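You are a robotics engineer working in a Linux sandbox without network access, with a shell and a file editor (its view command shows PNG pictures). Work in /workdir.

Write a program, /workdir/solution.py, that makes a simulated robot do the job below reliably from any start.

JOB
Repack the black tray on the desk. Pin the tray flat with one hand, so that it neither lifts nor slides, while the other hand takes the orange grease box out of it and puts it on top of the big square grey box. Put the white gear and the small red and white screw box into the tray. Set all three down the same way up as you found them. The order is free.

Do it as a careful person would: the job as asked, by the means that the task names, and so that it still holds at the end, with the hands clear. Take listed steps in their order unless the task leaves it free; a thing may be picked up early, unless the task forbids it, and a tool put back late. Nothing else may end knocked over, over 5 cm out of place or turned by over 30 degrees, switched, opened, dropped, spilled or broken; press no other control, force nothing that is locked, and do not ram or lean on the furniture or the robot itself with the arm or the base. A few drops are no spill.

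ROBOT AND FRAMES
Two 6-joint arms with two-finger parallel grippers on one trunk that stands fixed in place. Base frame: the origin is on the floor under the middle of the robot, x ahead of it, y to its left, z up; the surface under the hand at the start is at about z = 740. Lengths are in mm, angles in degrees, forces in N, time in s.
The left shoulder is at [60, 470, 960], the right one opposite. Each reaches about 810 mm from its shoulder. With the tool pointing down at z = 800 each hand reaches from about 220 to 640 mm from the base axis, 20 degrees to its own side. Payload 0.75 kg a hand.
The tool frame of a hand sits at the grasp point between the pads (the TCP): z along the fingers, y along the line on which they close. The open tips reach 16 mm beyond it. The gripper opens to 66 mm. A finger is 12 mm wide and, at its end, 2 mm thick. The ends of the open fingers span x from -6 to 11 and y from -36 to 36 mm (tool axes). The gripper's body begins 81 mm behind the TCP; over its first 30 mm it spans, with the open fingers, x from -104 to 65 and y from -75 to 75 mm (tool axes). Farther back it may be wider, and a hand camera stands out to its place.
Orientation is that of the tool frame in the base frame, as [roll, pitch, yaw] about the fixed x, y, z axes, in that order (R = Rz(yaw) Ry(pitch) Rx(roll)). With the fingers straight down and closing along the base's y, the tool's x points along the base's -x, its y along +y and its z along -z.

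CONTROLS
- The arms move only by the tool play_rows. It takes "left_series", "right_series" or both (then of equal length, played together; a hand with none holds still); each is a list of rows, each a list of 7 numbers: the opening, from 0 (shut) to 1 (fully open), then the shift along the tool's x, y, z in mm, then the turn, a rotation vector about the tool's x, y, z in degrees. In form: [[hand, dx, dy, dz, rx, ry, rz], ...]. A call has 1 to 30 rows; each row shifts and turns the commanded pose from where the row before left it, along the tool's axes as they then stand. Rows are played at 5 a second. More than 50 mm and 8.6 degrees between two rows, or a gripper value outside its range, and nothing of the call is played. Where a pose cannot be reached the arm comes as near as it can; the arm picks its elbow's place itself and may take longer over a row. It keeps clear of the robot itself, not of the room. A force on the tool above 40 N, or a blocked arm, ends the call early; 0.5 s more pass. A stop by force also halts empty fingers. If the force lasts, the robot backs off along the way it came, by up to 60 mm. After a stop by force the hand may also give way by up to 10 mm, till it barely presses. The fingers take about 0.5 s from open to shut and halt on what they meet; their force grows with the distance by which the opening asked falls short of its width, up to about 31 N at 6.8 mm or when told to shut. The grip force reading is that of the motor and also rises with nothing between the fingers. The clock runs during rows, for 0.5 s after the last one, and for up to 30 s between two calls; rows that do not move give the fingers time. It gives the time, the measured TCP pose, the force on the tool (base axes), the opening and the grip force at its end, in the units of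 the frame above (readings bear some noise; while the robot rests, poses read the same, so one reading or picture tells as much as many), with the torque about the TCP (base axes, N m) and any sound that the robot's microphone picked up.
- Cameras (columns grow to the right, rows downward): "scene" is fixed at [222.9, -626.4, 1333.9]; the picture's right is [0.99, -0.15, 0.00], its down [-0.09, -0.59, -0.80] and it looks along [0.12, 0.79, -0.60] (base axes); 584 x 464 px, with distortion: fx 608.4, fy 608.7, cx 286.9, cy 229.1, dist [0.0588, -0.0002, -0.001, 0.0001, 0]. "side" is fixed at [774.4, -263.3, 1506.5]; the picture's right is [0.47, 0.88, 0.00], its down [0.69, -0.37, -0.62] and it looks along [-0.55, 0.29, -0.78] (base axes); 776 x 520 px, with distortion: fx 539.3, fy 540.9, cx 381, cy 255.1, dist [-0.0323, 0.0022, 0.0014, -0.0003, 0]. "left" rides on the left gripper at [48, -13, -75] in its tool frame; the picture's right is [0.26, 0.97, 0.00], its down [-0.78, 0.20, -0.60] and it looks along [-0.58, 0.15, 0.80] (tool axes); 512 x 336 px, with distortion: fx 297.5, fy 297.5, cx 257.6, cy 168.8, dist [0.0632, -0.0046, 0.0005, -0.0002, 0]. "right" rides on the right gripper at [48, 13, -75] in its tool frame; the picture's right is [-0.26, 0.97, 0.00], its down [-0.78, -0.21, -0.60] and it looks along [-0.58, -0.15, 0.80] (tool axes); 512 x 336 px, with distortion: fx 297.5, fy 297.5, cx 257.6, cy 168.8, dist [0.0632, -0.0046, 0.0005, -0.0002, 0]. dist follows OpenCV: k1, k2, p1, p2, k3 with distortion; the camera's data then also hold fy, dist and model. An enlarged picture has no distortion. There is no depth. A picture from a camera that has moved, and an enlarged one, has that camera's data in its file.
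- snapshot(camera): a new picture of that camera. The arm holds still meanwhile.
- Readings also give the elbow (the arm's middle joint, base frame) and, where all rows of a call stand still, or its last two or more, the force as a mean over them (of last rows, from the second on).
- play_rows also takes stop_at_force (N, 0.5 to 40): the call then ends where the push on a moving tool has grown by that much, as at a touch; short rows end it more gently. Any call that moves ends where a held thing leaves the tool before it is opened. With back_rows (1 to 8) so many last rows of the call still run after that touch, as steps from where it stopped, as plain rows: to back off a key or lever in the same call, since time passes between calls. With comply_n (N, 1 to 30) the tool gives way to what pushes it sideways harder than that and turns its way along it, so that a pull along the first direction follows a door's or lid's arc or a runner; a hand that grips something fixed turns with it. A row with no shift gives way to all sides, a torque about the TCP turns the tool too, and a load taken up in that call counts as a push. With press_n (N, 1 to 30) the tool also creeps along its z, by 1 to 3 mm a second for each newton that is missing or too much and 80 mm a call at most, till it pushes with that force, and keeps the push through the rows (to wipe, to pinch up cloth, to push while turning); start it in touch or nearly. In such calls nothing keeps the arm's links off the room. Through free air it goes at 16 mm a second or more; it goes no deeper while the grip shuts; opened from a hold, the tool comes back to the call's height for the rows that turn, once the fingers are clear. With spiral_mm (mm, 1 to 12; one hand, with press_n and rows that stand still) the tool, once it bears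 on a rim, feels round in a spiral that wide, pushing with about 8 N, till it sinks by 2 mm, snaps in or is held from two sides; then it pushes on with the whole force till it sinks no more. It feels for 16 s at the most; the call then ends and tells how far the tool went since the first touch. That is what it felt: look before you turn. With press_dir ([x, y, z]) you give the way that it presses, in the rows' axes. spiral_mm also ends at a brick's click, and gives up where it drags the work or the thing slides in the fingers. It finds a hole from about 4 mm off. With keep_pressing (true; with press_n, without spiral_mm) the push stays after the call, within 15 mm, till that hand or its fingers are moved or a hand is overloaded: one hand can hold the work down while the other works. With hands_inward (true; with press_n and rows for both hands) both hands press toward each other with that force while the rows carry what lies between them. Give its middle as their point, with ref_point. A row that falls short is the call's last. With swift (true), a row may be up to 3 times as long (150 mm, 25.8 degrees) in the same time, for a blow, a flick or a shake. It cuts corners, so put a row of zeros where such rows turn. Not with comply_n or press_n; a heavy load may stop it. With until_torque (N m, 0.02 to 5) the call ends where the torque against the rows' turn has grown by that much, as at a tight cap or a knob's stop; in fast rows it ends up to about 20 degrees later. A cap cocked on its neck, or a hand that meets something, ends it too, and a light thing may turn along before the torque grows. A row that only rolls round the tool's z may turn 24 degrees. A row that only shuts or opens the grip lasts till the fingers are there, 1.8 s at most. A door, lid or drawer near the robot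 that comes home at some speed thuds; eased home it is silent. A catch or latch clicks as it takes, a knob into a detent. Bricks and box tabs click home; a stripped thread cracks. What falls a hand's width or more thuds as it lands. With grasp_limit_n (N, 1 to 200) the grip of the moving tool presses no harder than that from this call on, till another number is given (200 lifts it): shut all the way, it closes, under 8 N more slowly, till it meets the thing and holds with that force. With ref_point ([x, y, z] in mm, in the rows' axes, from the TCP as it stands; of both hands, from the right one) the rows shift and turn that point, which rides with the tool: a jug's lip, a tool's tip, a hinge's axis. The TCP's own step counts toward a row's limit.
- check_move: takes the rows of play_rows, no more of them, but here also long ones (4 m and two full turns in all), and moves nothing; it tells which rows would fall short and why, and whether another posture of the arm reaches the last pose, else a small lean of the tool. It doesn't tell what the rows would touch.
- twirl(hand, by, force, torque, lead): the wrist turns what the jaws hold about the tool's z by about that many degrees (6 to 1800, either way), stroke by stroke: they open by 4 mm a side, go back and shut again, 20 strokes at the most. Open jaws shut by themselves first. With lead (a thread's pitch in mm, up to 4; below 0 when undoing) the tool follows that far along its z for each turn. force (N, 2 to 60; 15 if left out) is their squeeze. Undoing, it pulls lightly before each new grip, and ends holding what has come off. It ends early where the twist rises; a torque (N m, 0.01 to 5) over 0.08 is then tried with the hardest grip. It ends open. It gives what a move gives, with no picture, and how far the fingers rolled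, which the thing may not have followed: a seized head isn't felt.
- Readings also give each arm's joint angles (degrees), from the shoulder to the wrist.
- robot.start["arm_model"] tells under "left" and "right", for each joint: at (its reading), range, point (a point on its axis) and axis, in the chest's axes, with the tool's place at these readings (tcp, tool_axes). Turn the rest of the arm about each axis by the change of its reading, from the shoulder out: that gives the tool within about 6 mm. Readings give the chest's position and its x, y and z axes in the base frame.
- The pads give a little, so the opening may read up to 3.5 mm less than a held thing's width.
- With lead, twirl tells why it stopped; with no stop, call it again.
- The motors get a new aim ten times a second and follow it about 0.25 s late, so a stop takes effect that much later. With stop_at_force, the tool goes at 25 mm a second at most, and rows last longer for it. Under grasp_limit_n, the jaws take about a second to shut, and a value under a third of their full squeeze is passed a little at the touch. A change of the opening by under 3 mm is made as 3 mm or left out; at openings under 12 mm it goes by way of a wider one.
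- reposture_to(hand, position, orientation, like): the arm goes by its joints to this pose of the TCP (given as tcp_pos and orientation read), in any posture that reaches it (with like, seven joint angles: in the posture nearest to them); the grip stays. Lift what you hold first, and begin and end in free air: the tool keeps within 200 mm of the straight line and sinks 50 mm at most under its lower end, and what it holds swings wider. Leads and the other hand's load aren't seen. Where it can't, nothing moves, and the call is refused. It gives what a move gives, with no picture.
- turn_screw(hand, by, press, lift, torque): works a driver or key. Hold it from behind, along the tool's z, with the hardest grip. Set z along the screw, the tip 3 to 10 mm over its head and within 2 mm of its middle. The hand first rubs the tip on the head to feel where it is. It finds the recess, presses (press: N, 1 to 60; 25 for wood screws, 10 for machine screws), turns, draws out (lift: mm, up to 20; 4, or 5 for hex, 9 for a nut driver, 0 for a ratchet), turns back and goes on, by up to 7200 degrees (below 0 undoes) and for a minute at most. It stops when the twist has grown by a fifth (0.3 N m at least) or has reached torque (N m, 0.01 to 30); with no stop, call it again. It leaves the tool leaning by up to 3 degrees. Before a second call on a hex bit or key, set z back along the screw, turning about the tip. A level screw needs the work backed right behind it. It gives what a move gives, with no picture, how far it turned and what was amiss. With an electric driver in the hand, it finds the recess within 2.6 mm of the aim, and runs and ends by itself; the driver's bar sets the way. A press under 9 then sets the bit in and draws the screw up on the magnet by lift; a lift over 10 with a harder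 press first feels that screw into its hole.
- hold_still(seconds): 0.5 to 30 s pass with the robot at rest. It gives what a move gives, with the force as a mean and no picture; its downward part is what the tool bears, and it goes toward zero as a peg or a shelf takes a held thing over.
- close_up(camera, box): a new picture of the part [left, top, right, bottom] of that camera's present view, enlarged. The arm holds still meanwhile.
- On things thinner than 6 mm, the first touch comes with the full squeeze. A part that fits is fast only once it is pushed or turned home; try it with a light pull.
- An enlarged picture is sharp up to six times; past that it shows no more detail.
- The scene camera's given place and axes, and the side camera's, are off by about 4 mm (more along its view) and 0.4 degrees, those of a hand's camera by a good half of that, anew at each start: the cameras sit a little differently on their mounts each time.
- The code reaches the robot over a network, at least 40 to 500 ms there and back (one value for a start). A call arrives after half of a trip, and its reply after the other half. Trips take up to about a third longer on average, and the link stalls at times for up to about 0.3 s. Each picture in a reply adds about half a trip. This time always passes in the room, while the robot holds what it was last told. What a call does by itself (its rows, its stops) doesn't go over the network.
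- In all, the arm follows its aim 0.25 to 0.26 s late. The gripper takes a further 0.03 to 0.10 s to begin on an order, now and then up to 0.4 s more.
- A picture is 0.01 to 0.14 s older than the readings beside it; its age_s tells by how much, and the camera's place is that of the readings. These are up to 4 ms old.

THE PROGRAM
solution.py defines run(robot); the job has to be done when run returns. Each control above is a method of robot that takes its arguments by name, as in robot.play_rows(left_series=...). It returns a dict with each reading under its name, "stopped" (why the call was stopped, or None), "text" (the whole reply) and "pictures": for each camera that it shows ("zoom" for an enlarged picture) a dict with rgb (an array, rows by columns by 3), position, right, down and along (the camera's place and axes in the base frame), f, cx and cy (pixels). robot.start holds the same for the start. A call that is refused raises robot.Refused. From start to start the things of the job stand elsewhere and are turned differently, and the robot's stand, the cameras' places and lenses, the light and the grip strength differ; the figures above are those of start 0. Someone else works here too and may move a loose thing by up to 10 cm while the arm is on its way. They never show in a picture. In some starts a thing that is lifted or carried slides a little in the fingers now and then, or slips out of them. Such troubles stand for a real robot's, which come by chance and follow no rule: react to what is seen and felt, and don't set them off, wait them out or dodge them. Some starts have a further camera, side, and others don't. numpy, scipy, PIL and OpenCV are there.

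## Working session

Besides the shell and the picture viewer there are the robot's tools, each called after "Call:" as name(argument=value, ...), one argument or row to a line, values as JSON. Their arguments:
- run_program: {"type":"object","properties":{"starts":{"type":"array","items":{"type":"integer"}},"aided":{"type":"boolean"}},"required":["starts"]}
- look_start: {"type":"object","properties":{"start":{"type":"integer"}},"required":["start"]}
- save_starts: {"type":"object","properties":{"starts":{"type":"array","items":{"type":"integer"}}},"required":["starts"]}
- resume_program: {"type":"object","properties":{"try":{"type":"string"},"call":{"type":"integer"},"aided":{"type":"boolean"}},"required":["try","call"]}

Start 0 reads:
time_s: 0.0
left_tcp_pos: [321.3, 148.9, 1024.0]
left_orientation: [179.5, -0.5, 180.0]
left_ft_force: [-0.8, 0.0, -0.3]
left_torque: [-0.02, 0.0, 0.0]
left_gripper_width: 65.9
left_grip_force: 0.1
left_joint angles: [50.8, 11.3, 0.0, 82.3, 0.1, 87.2, 50.7]
left_elbow: [134.1, 379.0, 1243.0]
right_tcp_pos: [330.8, -125.5, 1015.0]
right_orientation: [-179.4, -0.4, -179.9]
right_ft_force: [-0.1, 0.0, 0.5]
right_torque: [0.02, 0.01, 0.04]
right_gripper_width: 65.9
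right_grip_force: 0.0
right_joint angles: [51.8, 16.2, 0.0, 77.0, 0.0, 87.5, 51.7]
right_elbow: [147.1, -359.0, 1231.0]
chest position: [-0.2, 0.1, 960.2]
chest axes: [[1.0, -0.0002, 0.0], [0.0002, 1.0, 0.0], [0.0, 0.0, 1.0]]
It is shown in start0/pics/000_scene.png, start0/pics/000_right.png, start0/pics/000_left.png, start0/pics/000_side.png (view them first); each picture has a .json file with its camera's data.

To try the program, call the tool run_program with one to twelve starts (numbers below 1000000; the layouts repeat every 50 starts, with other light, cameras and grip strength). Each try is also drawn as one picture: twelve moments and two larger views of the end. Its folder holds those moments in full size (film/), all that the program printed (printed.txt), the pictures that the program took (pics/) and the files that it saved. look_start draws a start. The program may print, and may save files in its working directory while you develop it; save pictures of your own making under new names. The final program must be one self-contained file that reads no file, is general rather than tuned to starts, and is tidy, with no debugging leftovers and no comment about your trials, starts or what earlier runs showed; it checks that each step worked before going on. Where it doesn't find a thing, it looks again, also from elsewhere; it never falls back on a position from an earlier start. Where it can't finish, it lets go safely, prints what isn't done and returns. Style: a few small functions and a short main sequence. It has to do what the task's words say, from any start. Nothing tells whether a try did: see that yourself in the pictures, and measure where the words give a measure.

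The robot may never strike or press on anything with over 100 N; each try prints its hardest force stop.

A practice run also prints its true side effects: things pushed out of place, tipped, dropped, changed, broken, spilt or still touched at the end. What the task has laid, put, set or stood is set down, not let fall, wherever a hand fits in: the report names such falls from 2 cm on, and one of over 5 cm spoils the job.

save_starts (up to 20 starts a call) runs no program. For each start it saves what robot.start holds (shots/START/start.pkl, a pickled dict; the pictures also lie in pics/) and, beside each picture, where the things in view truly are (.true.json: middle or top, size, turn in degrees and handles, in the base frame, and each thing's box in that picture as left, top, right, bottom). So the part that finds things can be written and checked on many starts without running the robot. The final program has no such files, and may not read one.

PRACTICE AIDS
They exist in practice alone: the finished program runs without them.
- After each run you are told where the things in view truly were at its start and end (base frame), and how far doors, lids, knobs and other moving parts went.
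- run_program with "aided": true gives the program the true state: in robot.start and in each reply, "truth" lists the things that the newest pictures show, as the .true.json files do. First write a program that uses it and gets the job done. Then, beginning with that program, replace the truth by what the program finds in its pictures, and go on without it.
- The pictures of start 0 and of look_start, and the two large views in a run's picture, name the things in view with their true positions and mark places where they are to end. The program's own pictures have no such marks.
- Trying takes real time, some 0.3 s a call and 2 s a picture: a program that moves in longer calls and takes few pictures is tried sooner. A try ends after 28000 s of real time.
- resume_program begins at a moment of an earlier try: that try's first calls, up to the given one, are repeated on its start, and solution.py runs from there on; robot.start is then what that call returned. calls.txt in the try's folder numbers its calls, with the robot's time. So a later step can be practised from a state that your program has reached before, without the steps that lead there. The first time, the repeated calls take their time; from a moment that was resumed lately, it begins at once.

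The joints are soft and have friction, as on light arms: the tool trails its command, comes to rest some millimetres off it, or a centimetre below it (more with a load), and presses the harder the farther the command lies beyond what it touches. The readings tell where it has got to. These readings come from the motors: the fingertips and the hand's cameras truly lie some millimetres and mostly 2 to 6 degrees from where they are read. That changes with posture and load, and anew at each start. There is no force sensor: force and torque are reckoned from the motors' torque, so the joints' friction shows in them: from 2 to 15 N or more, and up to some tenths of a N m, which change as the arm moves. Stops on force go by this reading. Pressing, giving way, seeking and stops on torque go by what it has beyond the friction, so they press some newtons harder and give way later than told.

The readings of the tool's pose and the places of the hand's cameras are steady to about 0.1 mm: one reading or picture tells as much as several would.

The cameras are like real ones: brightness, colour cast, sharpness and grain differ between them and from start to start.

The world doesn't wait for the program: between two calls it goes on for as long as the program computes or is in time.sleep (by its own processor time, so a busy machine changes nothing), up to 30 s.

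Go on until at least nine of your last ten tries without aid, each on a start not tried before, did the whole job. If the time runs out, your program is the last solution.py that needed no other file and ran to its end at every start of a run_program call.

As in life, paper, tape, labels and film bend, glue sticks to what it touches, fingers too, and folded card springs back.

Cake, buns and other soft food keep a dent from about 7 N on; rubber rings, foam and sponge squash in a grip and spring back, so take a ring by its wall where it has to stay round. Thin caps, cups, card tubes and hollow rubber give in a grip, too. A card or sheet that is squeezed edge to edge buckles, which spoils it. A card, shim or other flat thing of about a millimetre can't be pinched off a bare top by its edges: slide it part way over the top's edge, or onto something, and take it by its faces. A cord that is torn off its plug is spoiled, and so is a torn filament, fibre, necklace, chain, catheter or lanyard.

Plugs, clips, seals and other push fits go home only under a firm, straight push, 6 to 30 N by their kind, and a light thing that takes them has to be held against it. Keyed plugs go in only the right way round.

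```bash
cd /workdir; ls -laR . | head -50; cat start0/pics/*.json; nproc; python3 -c "import cv2, scipy, numpy; print(cv2.__version__, scipy.__version__, numpy.__version__)"; pip list 2>/dev/null
```

```text
.:
total 16
drwxr-xr-x  4 agent agent 4096 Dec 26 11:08 .
drwxr-xr-x 22 root  root  4096 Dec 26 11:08 ..
drwxr-xr-x  2 agent agent 4096 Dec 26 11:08 pics
drwxr-xr-x  3 agent agent 4096 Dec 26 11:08 start0

./pics:
total 8
drwxr-xr-x 2 agent agent 4096 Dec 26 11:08 .
drwxr-xr-x 4 agent agent 4096 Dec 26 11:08 ..

./start0:
total 12
drwxr-xr-x 3 agent agent 4096 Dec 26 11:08 .
drwxr-xr-x 4 agent agent 4096 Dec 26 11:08 ..
drwxr-xr-x 2 agent agent 4096 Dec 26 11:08 pics

./start0/pics:
total 1500
drwxr-xr-x 2 agent agent   4096 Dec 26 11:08 .
drwxr-xr-x 3 agent agent   4096 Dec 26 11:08 ..
-rw-r--r-- 1 agent agent    275 Jan  1  1970 000_left.json
-rw-r--r-- 1 agent agent 227886 Jan  1  1970 000_left.png
-rw-r--r-- 1 agent agent    276 Jan  1  1970 000_right.json
-rw-r--r-- 1 agent agent 266423 Jan  1  1970 000_right.png
-rw-r--r-- 1 agent agent    274 Jan  1  1970 000_scene.json
-rw-r--r-- 1 agent agent 406504 Jan  1  1970 000_scene.png
-rw-r--r-- 1 agent agent    275 Jan  1  1970 000_side.json
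-rw-r--r-- 1 agent agent 599415 Jan  1  1970 000_side.png
{"position": [274.2, 135.4, 1099.4], "right": [-0.2549, 0.9669, 0.0105], "down": [0.7814, 0.1995, 0.5913], "along": [0.5697, 0.1589, -0.8063], "f": 297.5, "cx": 257.6, "cy": 168.8, "fy": 297.5, "dist": [0.0632, -0.0046, 0.0005, -0.0002, 0], "model": "radial", "age_s": 0.016}{"position": [284.1, -111.6, 1090.7], "right": [0.2551, 0.9668, -0.0117], "down": [0.78, -0.1986, 0.5936], "along": [0.5716, -0.1605, -0.8047], "f": 297.5, "cx": 257.6, "cy": 168.8, "fy": 297.5, "dist": [0.0632, -0.0046, 0.0005, -0.0002, 0], "model": "radial", "age_s": 0.043}{"position": [222.9, -626.4, 1333.9], "right": [0.9888, -0.1492, 0.0], "down": [-0.089, -0.5897, -0.8027], "along": [0.1198, 0.7937, -0.5964], "f": 608.4, "cx": 286.9, "cy": 229.1, "fy": 608.7, "dist": [0.0588, -0.0002, -0.001, 0.0001, 0], "model": "radial", "age_s": 0.113}{"position": [774.4, -263.3, 1506.5], "right": [0.4666, 0.8845, 0.0], "down": [0.6938, -0.3661, -0.6202], "along": [-0.5485, 0.2894, -0.7845], "f": 539.3, "cx": 381.0, "cy": 255.1, "fy": 540.9, "dist": [-0.0323, 0.0022, 0.0014, -0.0003, 0], "model": "radial", "age_s": 0.076}2
4.12.0 1.16.1 2.3.5
```

View /workdir/start0/pics/000_scene.png

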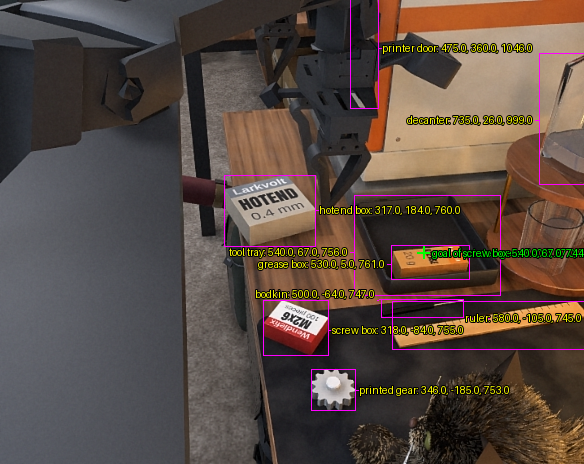

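View /workdir/start0/pics/000_side.png

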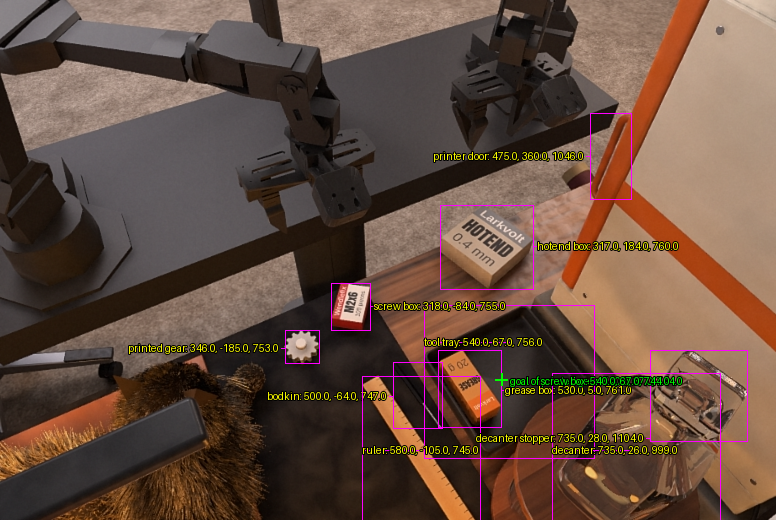

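View /workdir/start0/pics/000_left.png

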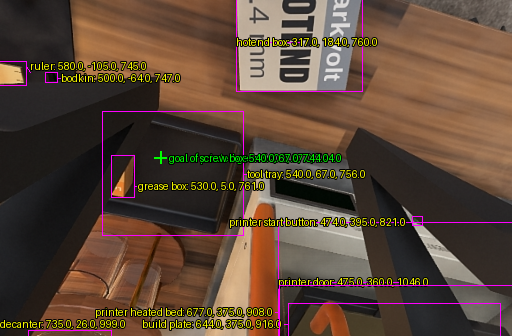

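View /workdir/start0/pics/000_right.png

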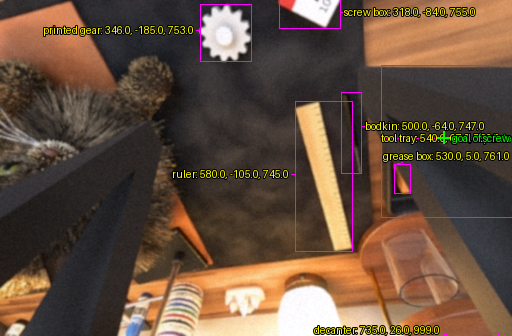

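Call:
save_starts(
  starts=[0,1,2,3,4,5,6,7,8,9,10,11,12,13,14,15,16,17,18,19],
)

```text
shots/0: start.pkl, pics/000_scene.true.json, pics/000_right.true.json, pics/000_left.true.json, pics/000_side.true.json
shots/1: start.pkl, pics/000_scene.true.json, pics/000_right.true.json, pics/000_left.true.json, pics/000_side.true.json
shots/2: start.pkl, pics/000_scene.true.json, pics/000_right.true.json, pics/000_left.true.json, pics/000_side.true.json
shots/3: start.pkl, pics/000_scene.true.json, pics/000_right.true.json, pics/000_left.true.json, pics/000_side.true.json
shots/4: start.pkl, pics/000_scene.true.json, pics/000_right.true.json, pics/000_left.true.json, pics/000_side.true.json
shots/5: start.pkl, pics/000_scene.true.json, pics/000_right.true.json, pics/000_left.true.json, pics/000_side.true.json
shots/6: start.pkl, pics/000_scene.true.json, pics/000_right.true.json, pics/000_left.true.json, pics/000_side.true.json
shots/7: start.pkl, pics/000_scene.true.json, pics/000_right.true.json, pics/000_left.true.json, pics/000_side.true.json
shots/8: start.pkl, pics/000_scene.true.json, pics/000_right.true.json, pics/000_left.true.json, pics/000_side.true.json
shots/9: start.pkl, pics/000_scene.true.json, pics/000_right.true.json, pics/000_left.true.json, pics/000_side.true.json
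shots/10: start.pkl, pics/000_scene.true.json, pics/000_right.true.json, pics/000_left.true.json, pics/000_side.true.json
shots/11: start.pkl, pics/000_scene.true.json, pics/000_right.true.json, pics/000_left.true.json, pics/000_side.true.json
shots/12: start.pkl, pics/000_scene.true.json, pics/000_right.true.json, pics/000_left.true.json, pics/000_side.true.json
shots/13: start.pkl, pics/000_scene.true.json, pics/000_right.true.json, pics/000_left.true.json, pics/000_side.true.json
shots/14: start.pkl, pics/000_scene.true.json, pics/000_right.true.json, pics/000_left.true.json, pics/000_side.true.json
shots/15: start.pkl, pics/000_scene.true.json, pics/000_right.true.json, pics/000_left.true.json, pics/000_side.true.json
shots/16: start.pkl, pics/000_scene.true.json, pics/000_right.true.json, pics/000_left.true.json, pics/000_side.true.json
shots/17: start.pkl, pics/000_scene.true.json, pics/000_right.true.json, pics/000_left.true.json, pics/000_side.true.json
shots/18: start.pkl, pics/000_scene.true.json, pics/000_right.true.json, pics/000_left.true.json, pics/000_side.true.json
shots/19: start.pkl, pics/000_scene.true.json, pics/000_right.true.json, pics/000_left.true.json, pics/000_side.true.json
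```

```bash
cd /workdir; ls shots/0 shots/0/pics shots/1/pics; cat shots/0/pics/000_scene.true.json; echo; python3 -c "
import pickle
d=pickle.load(open('shots/0/start.pkl','rb'))
for k,v in d.items():
    if k=='pictures':
        for c,p in v.items(): print(c,{a:(b if a!='rgb' else b.shape) for a,b in p.items()})
    else: print(k,':',v)
"
```

```text
shots/0:
pics
start.pkl

shots/0/pics:
000_left.json
000_left.png
000_left.true.json
000_right.json
000_right.png
000_right.true.json
000_scene.json
000_scene.png
000_scene.true.json
000_side.json
000_side.png
000_side.true.json

shots/1/pics:
000_left.json
000_left.png
000_left.true.json
000_right.json
000_right.png
000_right.true.json
000_scene.json
000_scene.png
000_scene.true.json
000_side.json
000_side.png
000_side.true.json
{"time_s": 0.0, "things": [{"name": "tool tray", "centre": [540.0, 67.0, 756.0], "size": [195.0, 170.0, 32.0], "yaw": -90.0, "tilt": 0, "foot_top_z": [740.0, 772.0], "box": [354, 195, 500, 295]}, {"name": "grease box", "centre": [530.0, 5.0, 761.0], "size": [40.0, 100.0, 34.0], "yaw": -90.0, "tilt": 0, "foot_top_z": [744.0, 778.0], "box": [391, 245, 469, 279]}, {"name": "hotend box", "centre": [317.0, 184.0, 760.0], "size": [115.0, 115.0, 40.0], "yaw": 16.0, "tilt": 0, "foot_top_z": [740.0, 780.0], "box": [224, 175, 315, 246]}, {"name": "printed gear", "centre": [346.0, -185.0, 753.0], "size": [50.0, 50.0, 20.0], "yaw": -116.0, "tilt": 0, "foot_top_z": [743.0, 763.0], "box": [311, 369, 355, 410]}, {"name": "tool tray", "top": [540.0, 67.0, 744.0], "size": [187.0, 162.0], "yaw": -90.0}, {"name": "screw box", "centre": [318.0, -84.0, 755.0], "size": [70.0, 50.0, 25.0], "yaw": 142.0, "tilt": 0, "foot_top_z": [743.0, 768.0], "box": [263, 300, 328, 355]}, {"name": "printer door", "centre": [475.0, 360.0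, 1046.0], "handles": [[442.0, 235.0, 1045.0]], "moves": "turns", "axis": [0.0, 0.0, -1.0], "pivot": [472.0, 520.0, 1040.0], "now": 0.0, "shut_open": [0.0, 115.0], "box": [350, -7, 378, 108]}, {"name": "bodkin", "centre": [500.0, -64.0, 747.0], "size": [121.0, 8.0, 9.0], "yaw": 5.0, "tilt": 0, "foot_top_z": [743.0, 752.0], "box": [381, 299, 463, 317]}, {"name": "printer start button", "centre": [474.0, 395.0, 821.0], "handles": [[471.0, 395.0, 821.0]], "moves": "slides", "axis": [1.0, 0.0, 0.0], "now": -0.0, "shut_open": [0.0, 3.0]}, {"name": "ruler", "centre": [580.0, -105.0, 745.0], "size": [28.0, 270.0, 4.0], "yaw": -86.0, "tilt": 0, "foot_top_z": [743.0, 747.0], "box": [392, 301, 587, 349]}, {"name": "build plate", "centre": [644.0, 375.0, 916.0], "size": [220.0, 239.0, 3.0], "yaw": -90.0, "tilt": 0, "foot_top_z": [915.0, 918.0]}, {"name": "decanter", "centre": [735.0, 26.0, 999.0], "size": [96.0, 96.0, 195.0], "yaw": -75.0, "tilt": 1, "foot_top_z": [901.0, 1098.0], "box": [539, 53, 588, 184]}, {"name": "printer heated bed", "centre": [677.0, 375.0, 908.0], "moves": "slides", "axis": [0.0, 0.0, 1.0], "now": -0.0, "shut_open": [0.0, 252.0]}, {"name": "decanter stopper", "centre": [735.0, 28.0, 1104.0], "size": [52.0, 52.0, 50.0], "yaw": -75.0, "tilt": 1, "foot_top_z": [1078.0, 1129.0]}]}
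stopped : None
text : time_s: 0.0
left_tcp_pos: [321.3, 148.9, 1024.0]
left_orientation: [179.5, -0.5, 180.0]
left_ft_force: [-0.8, 0.0, -0.3]
left_torque: [-0.02, 0.0, 0.0]
left_gripper_width: 65.9
left_grip_force: 0.1
left_joint angles: [50.8, 11.3, 0.0, 82.3, 0.1, 87.2, 50.7]
left_elbow: [134.1, 379.0, 1243.0]
right_tcp_pos: [330.8, -125.5, 1015.0]
right_orientation: [-179.4, -0.4, -179.9]
right_ft_force: [-0.1, 0.0, 0.5]
right_torque: [0.02, 0.01, 0.04]
right_gripper_width: 65.9
right_grip_force: 0.0
right_joint angles: [51.8, 16.2, 0.0, 77.0, 0.0, 87.5, 51.7]
right_elbow: [147.1, -359.0, 1231.0]
chest position: [-0.2, 0.1, 960.2]
chest axes: [[1.0, -0.0002, 0.0], [0.0002, 1.0, 0.0], [0.0, 0.0, 1.0]]
time_s : 0.0
left_tcp_pos : [321.3, 148.9, 1024.0]
left_orientation : [179.5, -0.5, 180.0]
left_ft_force : [-0.8, 0.0, -0.3]
left_torque : [-0.02, 0.0, 0.0]
left_gripper_width : 65.9
left_grip_force : 0.1
left_joint angles : [50.8, 11.3, 0.0, 82.3, 0.1, 87.2, 50.7]
left_elbow : [134.1, 379.0, 1243.0]
right_tcp_pos : [330.8, -125.5, 1015.0]
right_orientation : [-179.4, -0.4, -179.9]
right_ft_force : [-0.1, 0.0, 0.5]
right_torque : [0.02, 0.01, 0.04]
right_gripper_width : 65.9
right_grip_force : 0.0
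right_joint angles : [51.8, 16.2, 0.0, 77.0, 0.0, 87.5, 51.7]
right_elbow : [147.1, -359.0, 1231.0]
chest position : [-0.2, 0.1, 960.2]
chest axes : [[1.0, -0.0002, 0.0], [0.0002, 1.0, 0.0], [0.0, 0.0, 1.0]]
scene {'position': array([ 222.9, -626.4, 1333.9]), 'right': array([ 0.9888, -0.1492,  0.    ]), 'down': array([-0.089 , -0.5897, -0.8027]), 'along': array([ 0.1198,  0.7937, -0.5964]), 'f': 608.4, 'cx': 286.9, 'cy': 229.1, 'fy': 608.7, 'dist': array([ 0.0588, -0.0002, -0.001 ,  0.0001,  0.    ]), 'model': 'radial', 'age_s': 0.113, 'rgb': (464, 584, 3)}
right {'position': array([ 284.1, -111.6, 1090.7]), 'right': array([ 0.2551,  0.9668, -0.0117]), 'down': array([ 0.78  , -0.1986,  0.5936]), 'along': array([ 0.5716, -0.1605, -0.8047]), 'f': 297.5, 'cx': 257.6, 'cy': 168.8, 'fy': 297.5, 'dist': array([ 0.0632, -0.0046,  0.0005, -0.0002,  0.    ]), 'model': 'radial', 'age_s': 0.043, 'rgb': (336, 512, 3)}
left {'position': array([ 274.2,  135.4, 1099.4]), 'right': array([-0.2549,  0.9669,  0.0105]), 'down': array([0.7814, 0.1995, 0.5913]), 'along': array([ 0.5697,  0.1589, -0.8063]), 'f': 297.5, 'cx': 257.6, 'cy': 168.8, 'fy': 297.5, 'dist': array([ 0.0632, -0.0046,  0.0005, -0.0002,  0.    ]), 'model': 'radial', 'age_s': 0.016, 'rgb': (336, 512, 3)}
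side {'position': array([ 774.4, -263.3, 1506.5]), 'right': array([0.4666, 0.8845, 0.    ]), 'down': array([ 0.6938, -0.3661, -0.6202]), 'along': array([-0.5485,  0.2894, -0.7845]), 'f': 539.3, 'cx': 381.0, 'cy': 255.1, 'fy': 540.9, 'dist': array([-0.0323,  0.0022,  0.0014, -0.0003,  0.    ]), 'model': 'radial', 'age_s': 0.076, 'rgb': (520, 776, 3)}
arm_model : {'left': {'at': [50.8, 11.3, 0.0, 82.3, 0.13, 87.17, 50.73], 'range': [[-175.0, 175.0], [-104.0, 70.0], [0.0, 0.0], [2.0, 178.0], [-175.0, 175.0], [-105.0, 126.0], [-175.0, 175.0]], 'point': [[60.0, 470.0, -48.0], [60.0, 470.0, 0.0], [60.0, 470.0, 0.0], [134.0, 379.2, 282.5], [260.2, 224.5, 270.0], [323.3, 147.2, 263.7], [322.2, 148.1, 159.0]], 'axis': [[0.0, 0.0, -1.0], [0.775, 0.632, 0.0], [0.0, 0.0, 0.0], [0.775, 0.632, 0.0], [-0.6307, 0.7735, 0.0627], [0.7749, 0.6321, -0.0022], [0.0102, -0.009, 0.9999]], 'slides': [False, False, False, False, False, False, False], 'tcp': [321.3, 149.0, 64.0], 'tool_axes': [[-1.0, 0.0003, 0.0094], [0.0004, 1.0, 0.0089], [-0.0094, 0.009, -0.9999]]}, 'right': {'at': [51.84, 16.24, 0.0, 76.95, -0.02, 87.51, 51.7], 'range': [[-175.0, 175.0], [-104.0, 70.0], [0.0, 0.0], [2.0, 178.0], [-175.0, 175.0], [-105.0, 126.0], [-175.0, 175.0]], 'point': [[60.0, -470.0, -48.1], [60.0, -470.0, 0.0], [60.0, -470.0, 0.0], [147.2, -359.1, 271.4], [270.5, -202.1, 260.2], [332.2, -123.5, 254.7], [331.5, -124.6, 149.9]], 'axis': [[0.0, 0.0, 1.0], [-0.7863, 0.6178, 0.0], [0.0, 0.0, 0.0], [-0.7863, 0.6178, 0.0], [0.6169, 0.7851, -0.0557], [-0.7863, 0.6178, -0.0004], [-0.0072, -0.0099, -0.9999]], 'slides': [False, False, False, False, False, False, False], 'tcp': [330.9, -125.5, 54.9], 'tool_axes': [[-1.0, -0.0017, 0.0065], [-0.0017, 1.0, -0.0099], [-0.0064, -0.0099, -0.9999]]}}
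```

Call:
save_starts(
  starts=[20,21,22,23,24,25,26,27,28,29,30,31,32,33,34,35,36,37,38,39],
)

```text
shots/20: start.pkl, pics/000_scene.true.json, pics/000_right.true.json, pics/000_left.true.json, pics/000_side.true.json
shots/21: start.pkl, pics/000_scene.true.json, pics/000_right.true.json, pics/000_left.true.json, pics/000_side.true.json
shots/22: start.pkl, pics/000_scene.true.json, pics/000_right.true.json, pics/000_left.true.json, pics/000_side.true.json
shots/23: start.pkl, pics/000_scene.true.json, pics/000_right.true.json, pics/000_left.true.json, pics/000_side.true.json
shots/24: start.pkl, pics/000_scene.true.json, pics/000_right.true.json, pics/000_left.true.json, pics/000_side.true.json
shots/25: start.pkl, pics/000_scene.true.json, pics/000_right.true.json, pics/000_left.true.json, pics/000_side.true.json
shots/26: start.pkl, pics/000_scene.true.json, pics/000_right.true.json, pics/000_left.true.json, pics/000_side.true.json
shots/27: start.pkl, pics/000_scene.true.json, pics/000_right.true.json, pics/000_left.true.json, pics/000_side.true.json
shots/28: start.pkl, pics/000_scene.true.json, pics/000_right.true.json, pics/000_left.true.json, pics/000_side.true.json
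shots/29: start.pkl, pics/000_scene.true.json, pics/000_right.true.json, pics/000_left.true.json, pics/000_side.true.json
shots/30: start.pkl, pics/000_scene.true.json, pics/000_right.true.json, pics/000_left.true.json, pics/000_side.true.json
shots/31: start.pkl, pics/000_scene.true.json, pics/000_right.true.json, pics/000_left.true.json, pics/000_side.true.json
shots/32: start.pkl, pics/000_scene.true.json, pics/000_right.true.json, pics/000_left.true.json, pics/000_side.true.json
shots/33: start.pkl, pics/000_scene.true.json, pics/000_right.true.json, pics/000_left.true.json, pics/000_side.true.json
shots/34: start.pkl, pics/000_scene.true.json, pics/000_right.true.json, pics/000_left.true.json, pics/000_side.true.json
shots/35: start.pkl, pics/000_scene.true.json, pics/000_right.true.json, pics/000_left.true.json, pics/000_side.true.json
shots/36: start.pkl, pics/000_scene.true.json, pics/000_right.true.json, pics/000_left.true.json, pics/000_side.true.json
shots/37: start.pkl, pics/000_scene.true.json, pics/000_right.true.json, pics/000_left.true.json, pics/000_side.true.json
shots/38: start.pkl, pics/000_scene.true.json, pics/000_right.true.json, pics/000_left.true.json, pics/000_side.true.json
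shots/39: start.pkl, pics/000_scene.true.json, pics/000_right.true.json, pics/000_left.true.json, pics/000_side.true.json
```

Call:
save_starts(
  starts=[40,41,42,43,44,45,46,47,48,49,50,51,52,53,54,55,56,57,58,59],
)

```text
shots/40: start.pkl, pics/000_scene.true.json, pics/000_right.true.json, pics/000_left.true.json, pics/000_side.true.json
shots/41: start.pkl, pics/000_scene.true.json, pics/000_right.true.json, pics/000_left.true.json, pics/000_side.true.json
shots/42: start.pkl, pics/000_scene.true.json, pics/000_right.true.json, pics/000_left.true.json, pics/000_side.true.json
shots/43: start.pkl, pics/000_scene.true.json, pics/000_right.true.json, pics/000_left.true.json, pics/000_side.true.json
shots/44: start.pkl, pics/000_scene.true.json, pics/000_right.true.json, pics/000_left.true.json, pics/000_side.true.json
shots/45: start.pkl, pics/000_scene.true.json, pics/000_right.true.json, pics/000_left.true.json, pics/000_side.true.json
shots/46: start.pkl, pics/000_scene.true.json, pics/000_right.true.json, pics/000_left.true.json, pics/000_side.true.json
shots/47: start.pkl, pics/000_scene.true.json, pics/000_right.true.json, pics/000_left.true.json, pics/000_side.true.json
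shots/48: start.pkl, pics/000_scene.true.json, pics/000_right.true.json, pics/000_left.true.json, pics/000_side.true.json
shots/49: start.pkl, pics/000_scene.true.json, pics/000_right.true.json, pics/000_left.true.json, pics/000_side.true.json
shots/50: start.pkl, pics/000_scene.true.json, pics/000_right.true.json, pics/000_left.true.json, pics/000_side.true.json
shots/51: start.pkl, pics/000_scene.true.json, pics/000_right.true.json, pics/000_left.true.json, pics/000_side.true.json
shots/52: start.pkl, pics/000_scene.true.json, pics/000_right.true.json, pics/000_left.true.json, pics/000_side.true.json
shots/53: start.pkl, pics/000_scene.true.json, pics/000_right.true.json, pics/000_left.true.json, pics/000_side.true.json
shots/54: start.pkl, pics/000_scene.true.json, pics/000_right.true.json, pics/000_left.true.json, pics/000_side.true.json
shots/55: start.pkl, pics/000_scene.true.json, pics/000_right.true.json, pics/000_left.true.json, pics/000_side.true.json
shots/56: start.pkl, pics/000_scene.true.json, pics/000_right.true.json, pics/000_left.true.json, pics/000_side.true.json
shots/57: start.pkl, pics/000_scene.true.json, pics/000_right.true.json, pics/000_left.true.json, pics/000_side.true.json
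shots/58: start.pkl, pics/000_scene.true.json, pics/000_right.true.json, pics/000_left.true.json, pics/000_side.true.json
shots/59: start.pkl, pics/000_scene.true.json, pics/000_right.true.json, pics/000_left.true.json, pics/000_side.true.json
```

```bash
cd /workdir; mkdir -p dev; cat > dev/lib.py <<'E'
import pickle, json, glob, os, numpy as np
def load(s):
    d=pickle.load(open(f'/workdir/shots/{s}/start.pkl','rb'))
    return d
def truth(s):
    T={}
    for f in sorted(glob.glob(f'/workdir/shots/{s}/pics/*.true.json')):
        for t in json.load(open(f))['things']:
            n=t['name']
            if 'top' in t: n+='_top'
            T.setdefault(n,t)
    return T
E
cd dev; python3 -c "
from lib import *
for s in range(60):
    T=truth(s); d=load(s)
    def f(n):
        t=T.get(n)
        if not t: return '--'
        return '%4d %4d %3d y%4d'%(*t['centre'],t['yaw'])
    print('%2d'%s,'|'.join(f(n) for n in ['tool tray','grease box','hotend box','screw box','printed gear']), 'side' in d['pictures'], d['pictures']['scene']['position'])
"
python3 -c "
from lib import *
import collections
S=collections.defaultdict(list)
for s in range(50):
    for n,t in truth(s).items():
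        S[n].append(t)
for n,l in S.items():
    print(n,len(l), set(tuple(t.get('size',[])) for t in l), set(tuple(t.get('foot_top_z',[])) for t in l))
"
```

```text
 0  540   67 756 y -90| 530    5 761 y -90| 317  184 760 y  16| 318  -84 755 y 142| 346 -185 753 y-116 True [ 222.9 -626.4 1333.9]
 1  540  117 756 y -90| 530   55 761 y -90| 353  102 760 y 174| 377  -27 755 y  72| 357 -111 753 y-168 True [-123.8  486.2 1288.2]
 2  490  117 756 y -90| 480   55 761 y -90| 322  211 760 y  12| 276  -57 755 y-114| 364  -84 753 y -90 True [-130.3  518.4 1401.3]
 3  490  117 756 y -90| 480   55 761 y -90| 277  152 760 y 134| 318  -20 755 y  -5| 288 -137 753 y-167 True [ 702.2 -362.6 1465.1]
 4  540  167 756 y -90| 530  105 761 y -90| 354  335 760 y  79| 289  -28 755 y -87| 351 -103 753 y  89 True [ 816.8  -28.2 1561.4]
 5  540   67 756 y -90| 530    5 761 y -90| 339  222 760 y 157| 308  -99 755 y-144| 354 -190 753 y-139 True [ 690.9 -401.6 1472. ]
 6  490  117 756 y -90| 480   55 761 y -90| 297   99 760 y -84| 273  -15 755 y  -4| 381 -133 753 y-110 True [ -73.7  398.1 1460.1]
 7  490  117 756 y -90| 480   55 761 y -90| 305  106 760 y -87| 326  -65 755 y -72| 412 -157 753 y  95 True [ -23.5 -373.2 1457.6]
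 8  490  117 756 y -90| 480   55 761 y -90| 280  255 760 y -31| 253  -26 755 y-112| 252 -115 753 y  41 True [ 373.9 -634.5 1324.5]
 9  540   67 756 y -90| 530    5 761 y -90| 331  140 760 y 145| 307  -83 755 y  29| 452 -166 753 y  54 True [ 805.7 -295.8 1449.1]
10  490  117 756 y -90| 480   55 761 y -90| 314  279 760 y -60| 266  -40 755 y  -1| 359  -88 753 y-149 True [-164.4  414.2 1494.8]
11  490  117 756 y -90| 480   55 761 y -90| 308  175 760 y 116| 268  -33 755 y -57| 286 -151 753 y  52 True [ 279.9 -598.  1396.4]
12  540  117 756 y -90| 530   55 761 y -90| 349  253 760 y 103| 295  -84 755 y  78| 478 -148 753 y -31 True [ 585.4 -440.8 1478.7]
13  540  124 756 y  89| 551  186 761 y  89| 373   87 760 y-174| 378  -30 755 y-105| 324 -119 753 y 111 True [ 540.  -516.5 1449.2]
14  490  117 756 y -90| 480   55 761 y -90| 294  112 760 y  86| 324  -48 755 y  53| 243 -145 753 y  -4 True [ -90.   448.3 1482.6]
15  490  117 756 y -90| 480   55 761 y -90| 283  255 760 y  -4| 262  -63 755 y 132| 309 -153 753 y  12 True [-160.6  450.2 1450.9]
16  490  117 756 y -90| 480   55 761 y -90| 296  116 760 y -22| 334  -39 755 y  27| 276 -122 753 y 156 True [ 768.7  122.3 1536.3]
17  540  117 756 y -90| 530   55 761 y -90| 351  238 760 y  45| 303 -118 755 y   5| 381  -74 753 y-175 True [ 776.1 -297.6 1504. ]
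18  540   67 756 y -90| 530    5 761 y -90| 329   91 760 y-131| 331  -91 755 y 156| 430 -198 753 y-122 True [ -33.  -380.8 1468. ]
19  490  117 756 y -90| 480   55 761 y -90| 302  183 760 y-146| 276  -43 755 y 172| 411 -160 753 y -78 True [-141.6  487.3 1339.5]
20  490  167 756 y -90| 480  105 761 y -90| 285  133 760 y  15| 298    0 755 y 143| 351 -104 753 y  35 True [ 103.1  686.3 1285.3]
21  490  167 756 y -90| 480  105 761 y -90| 295  304 760 y-163| 280   21 755 y  14| 355 -101 753 y-140 True [-112.2  396.2 1519.5]
22  490  117 756 y -90| 480   55 761 y -90| 294  274 760 y-173| 273  -58 755 y -56| 277 -146 753 y -98 True [ 186.9 -925.2 1533.6]
23  490  117 756 y -90| 480   55 761 y -90| 308  189 760 y -82| 284  -33 755 y  -7| 248 -119 753 y  69 True [-116.4  424.5 1509. ]
24  490  167 756 y -90| 480  105 761 y -90| 312  161 760 y -73| 287   -4 755 y 178| 359 -106 753 y-142 True [ 747.3  -66.7 1515.7]
25  540   67 756 y -90| 530    5 761 y -90| 361   88 760 y -91| 299  -82 755 y 114| 402 -140 753 y  55 True [ 795.2 -393.6 1401.4]
26  490  117 756 y -90| 480   55 761 y -90| 281  255 760 y  28| 276  -31 755 y -99| 259 -141 753 y -44 True [ 684.4 -333.3 1531.8]
27  459  106 756 y   1| 521   97 761 y   1| 266  131 760 y -94| 285  -46 755 y 161| 282 -145 753 y  85 True [ 298.5 -624.2 1378.1]
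28  467  118 756 y -93| 454   56 761 y -93| 297  266 760 y  -3| 282  -54 755 y  -8| 408 -147 753 y -57 True [ 650.  -304.9 1487.8]
29  490  167 756 y -90| 480  105 761 y -90| 285  323 760 y -43| 281   -1 755 y  26| 377  -88 753 y-166 True [ 288.6 -557.2 1315.4]
30  472  125 756 y -93| 459   63 761 y -93| 289  170 760 y 117| 249  -82 755 y 157| 340  -76 753 y -71 True [ 639.1 -335.2 1498.7]
31  490  167 756 y -90| 480  105 761 y -90| 294  242 760 y -84| 328   35 755 y   5| 438  -77 753 y   9 True [ -64.3  328.5 1514.9]
32  540   67 756 y -90| 530    5 761 y -90| 338  158 760 y-169| 382  -75 755 y  95| 407 -196 753 y 180 True [ 266.9 -589.9 1396. ]
33  525  101 756 y 179| 463  112 761 y 179| 328  209 760 y 107| 334  -33 755 y  59| 349 -157 753 y -21 True [ 262.3 -602.7 1379.5]
34  540   67 756 y -90| 530    5 761 y -90| 331   41 760 y-107| 342 -106 755 y 107| 452 -181 753 y -37 True [-160.7 -485.8 1269.7]
35  490  117 756 y -90| 480   55 761 y -90| 291  223 760 y 177| 263 -143 755 y  -2| 380 -137 753 y  32 True [ 723.1 -299.3 1510.6]
36  540  117 756 y -90| 530   55 761 y -90| 325  104 760 y  61| 335  -45 755 y 169| 338 -146 753 y 179 True [ 786.5 -206.4 1518.1]
37  540  117 756 y -90| 530   55 761 y -90| 372   78 760 y  84| 382  -64 755 y   5| 448 -152 753 y  79 True [ 167.8  626.7 1272.4]
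38  490  167 756 y -90| 480  105 761 y -90| 319  131 760 y -89| 263  -22 755 y -68| 438  -68 753 y  40 True [ 357.7 -559.8 1354.1]
39  475  119 756 y  86| 489  180 761 y  86| 275  216 760 y  27| 359 -145 755 y-145| 251 -142 753 y -26 True [ 685.7 -565.9 1824.3]
40  540  117 756 y -90| 530   55 761 y -90| 354  269 760 y -67| 300  -92 755 y 101| 427 -145 753 y -76 True [ 746.3 -295.2 1504.3]
41  540  117 756 y -90| 530   55 761 y -90| 363  265 760 y -23| 360  -50 755 y -96| 420 -142 753 y-156 True [ 764.  -325.5 1451.6]
42  490  117 756 y -90| 480   55 761 y -90| 311   90 760 y 180| 303  -52 755 y -97| 345 -157 753 y 147 True [ 633.  -444.5 1417.2]
43  490  117 756 y -90| 480   55 761 y -90| 277  192 760 y -30| 245 -104 755 y 113| 334  -78 753 y-173 True [ 771.4 -179.6 1514.4]
44  478  125 756 y -87| 471   62 761 y -87| 297  180 760 y  72| 267  -25 755 y-146| 394 -116 753 y 180 True [ 771.4 -299.1 1394.9]
45  490  117 756 y -90| 480   55 761 y -90| 272  240 760 y -97| 333  -37 755 y  32| 330 -117 753 y -87 True [ 300.9 -603.6 1292.3]
46  490  117 756 y -90| 480   55 761 y -90| 267  171 760 y 169| 247  -98 755 y  97| 380 -136 753 y -60 True [-141.5  451.1 1427.7]
47  520   65 756 y   1| 582   56 761 y   1| 324   82 760 y  14| 342  -95 755 y -98| 368 -176 753 y -15 True [ 758.9 -307.7 1488.1]
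48  490  117 756 y -90| 480   55 761 y -90| 306  121 760 y-137| 337  -46 755 y 123| 309 -137 753 y 110 True [ 469.8 -618.  1320.4]
49  490  117 756 y -90| 480   55 761 y -90| 313  179 760 y  98| 253  -44 755 y  89| 376 -121 753 y -14 True [  18.  -350.5 1516.5]
50  540   67 756 y -90| 530    5 761 y -90| 317  184 760 y  16| 318  -84 755 y 142| 346 -185 753 y-116 True [ 802.9 -314.3 1457.1]
51  540  117 756 y -90| 530   55 761 y -90| 353  102 760 y 174| 377  -27 755 y  72| 357 -111 753 y-168 True [ 579.8 -512.8 1405.1]
52  490  117 756 y -90| 480   55 761 y -90| 322  211 760 y  12| 276  -57 755 y-114| 364  -84 753 y -90 True [ 769.4 -222.2 1466.2]
53  490  117 756 y -90| 480   55 761 y -90| 277  152 760 y 134| 318  -20 755 y  -5| 288 -137 753 y-167 True [ 733.2  177.9 1556.4]
54  540  167 756 y -90| 530  105 761 y -90| 354  335 760 y  79| 289  -28 755 y -87| 351 -103 753 y  89 True [ 736.9 -168.8 1568.3]
55  540   67 756 y -90| 530    5 761 y -90| 339  222 760 y 158| 308  -99 755 y-144| 354 -190 753 y-139 True [ 790.1 -632.3 1722. ]
56  490  117 756 y -90| 480   55 761 y -90| 297   99 760 y -84| 273  -15 755 y  -4| 381 -133 753 y-110 True [ 186.6 -612.7 1318.6]
57  490  117 756 y -90| 480   55 761 y -90| 305  106 760 y -87| 326  -65 755 y -72| 412 -157 753 y  95 True [ 475.1 -522.9 1410.4]
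58  490  117 756 y -90| 480   55 761 y -90| 280  255 760 y -31| 253  -26 755 y-112| 252 -115 753 y  41 True [ 774.3  -17.7 1584.4]
59  540   67 756 y -90| 530    5 761 y -90| 331  140 760 y 145| 307  -83 755 y  29| 452 -166 753 y  54 True [-147.8 -454.1 1292.8]
tool tray 50 {(195.0, 170.0, 32.0)} {(740.0, 772.0)}
grease box 50 {(40.0, 100.0, 34.0)} {(744.0, 778.0)}
hotend box 50 {(115.0, 115.0, 40.0)} {(740.0, 780.0)}
printed gear 50 {(50.0, 50.0, 20.0)} {(743.0, 763.0)}
tool tray_top 50 {(187.0, 162.0)} {()}
screw box 50 {(70.0, 50.0, 25.0)} {(743.0, 768.0)}
printer door 50 {()} {()}
bodkin 50 {(121.0, 8.0, 9.0)} {(743.0, 752.0)}
printer start button 34 {()} {()}
ruler 47 {(28.0, 270.0, 4.0)} {(743.0, 747.0)}
build plate 43 {(220.0, 239.0, 3.0)} {(915.0, 918.0)}
decanter 45 {(96.0, 96.0, 195.0)} {(901.0, 1098.0)}
printer heated bed 26 {()} {()}
decanter stopper 27 {(52.0, 52.0, 50.0)} {(1078.0, 1129.0)}
desk vise crank 42 {()} {()}
desk vise cam lever 14 {()} {()}
whisky glass 21 {(74.0, 70.0, 85.0)} {(756.0, 842.0)}
plush cat 5 {(713.0, 321.0, 213.0)} {(747.0, 960.0)}
whisky stand 11 {(196.0, 191.0, 160.0)} {(740.0, 903.0)}
printer stop button 34 {()} {()}
printer model dial 19 {()} {()}
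filament tube 9 {()} {()}
feeder fourth feed button 4 {()} {()}
feeder third feed button 4 {()} {()}
bead head hook 3 {(50.0, 12.0, 16.0)} {(918.0, 935.0)}
desk vise 3 {(100.0, 150.0, 197.0)} {(747.0, 944.0)}
salt lamp button 1 {()} {()}
printer power switch 2 {()} {()}
feeder second feed button 2 {()} {()}
```

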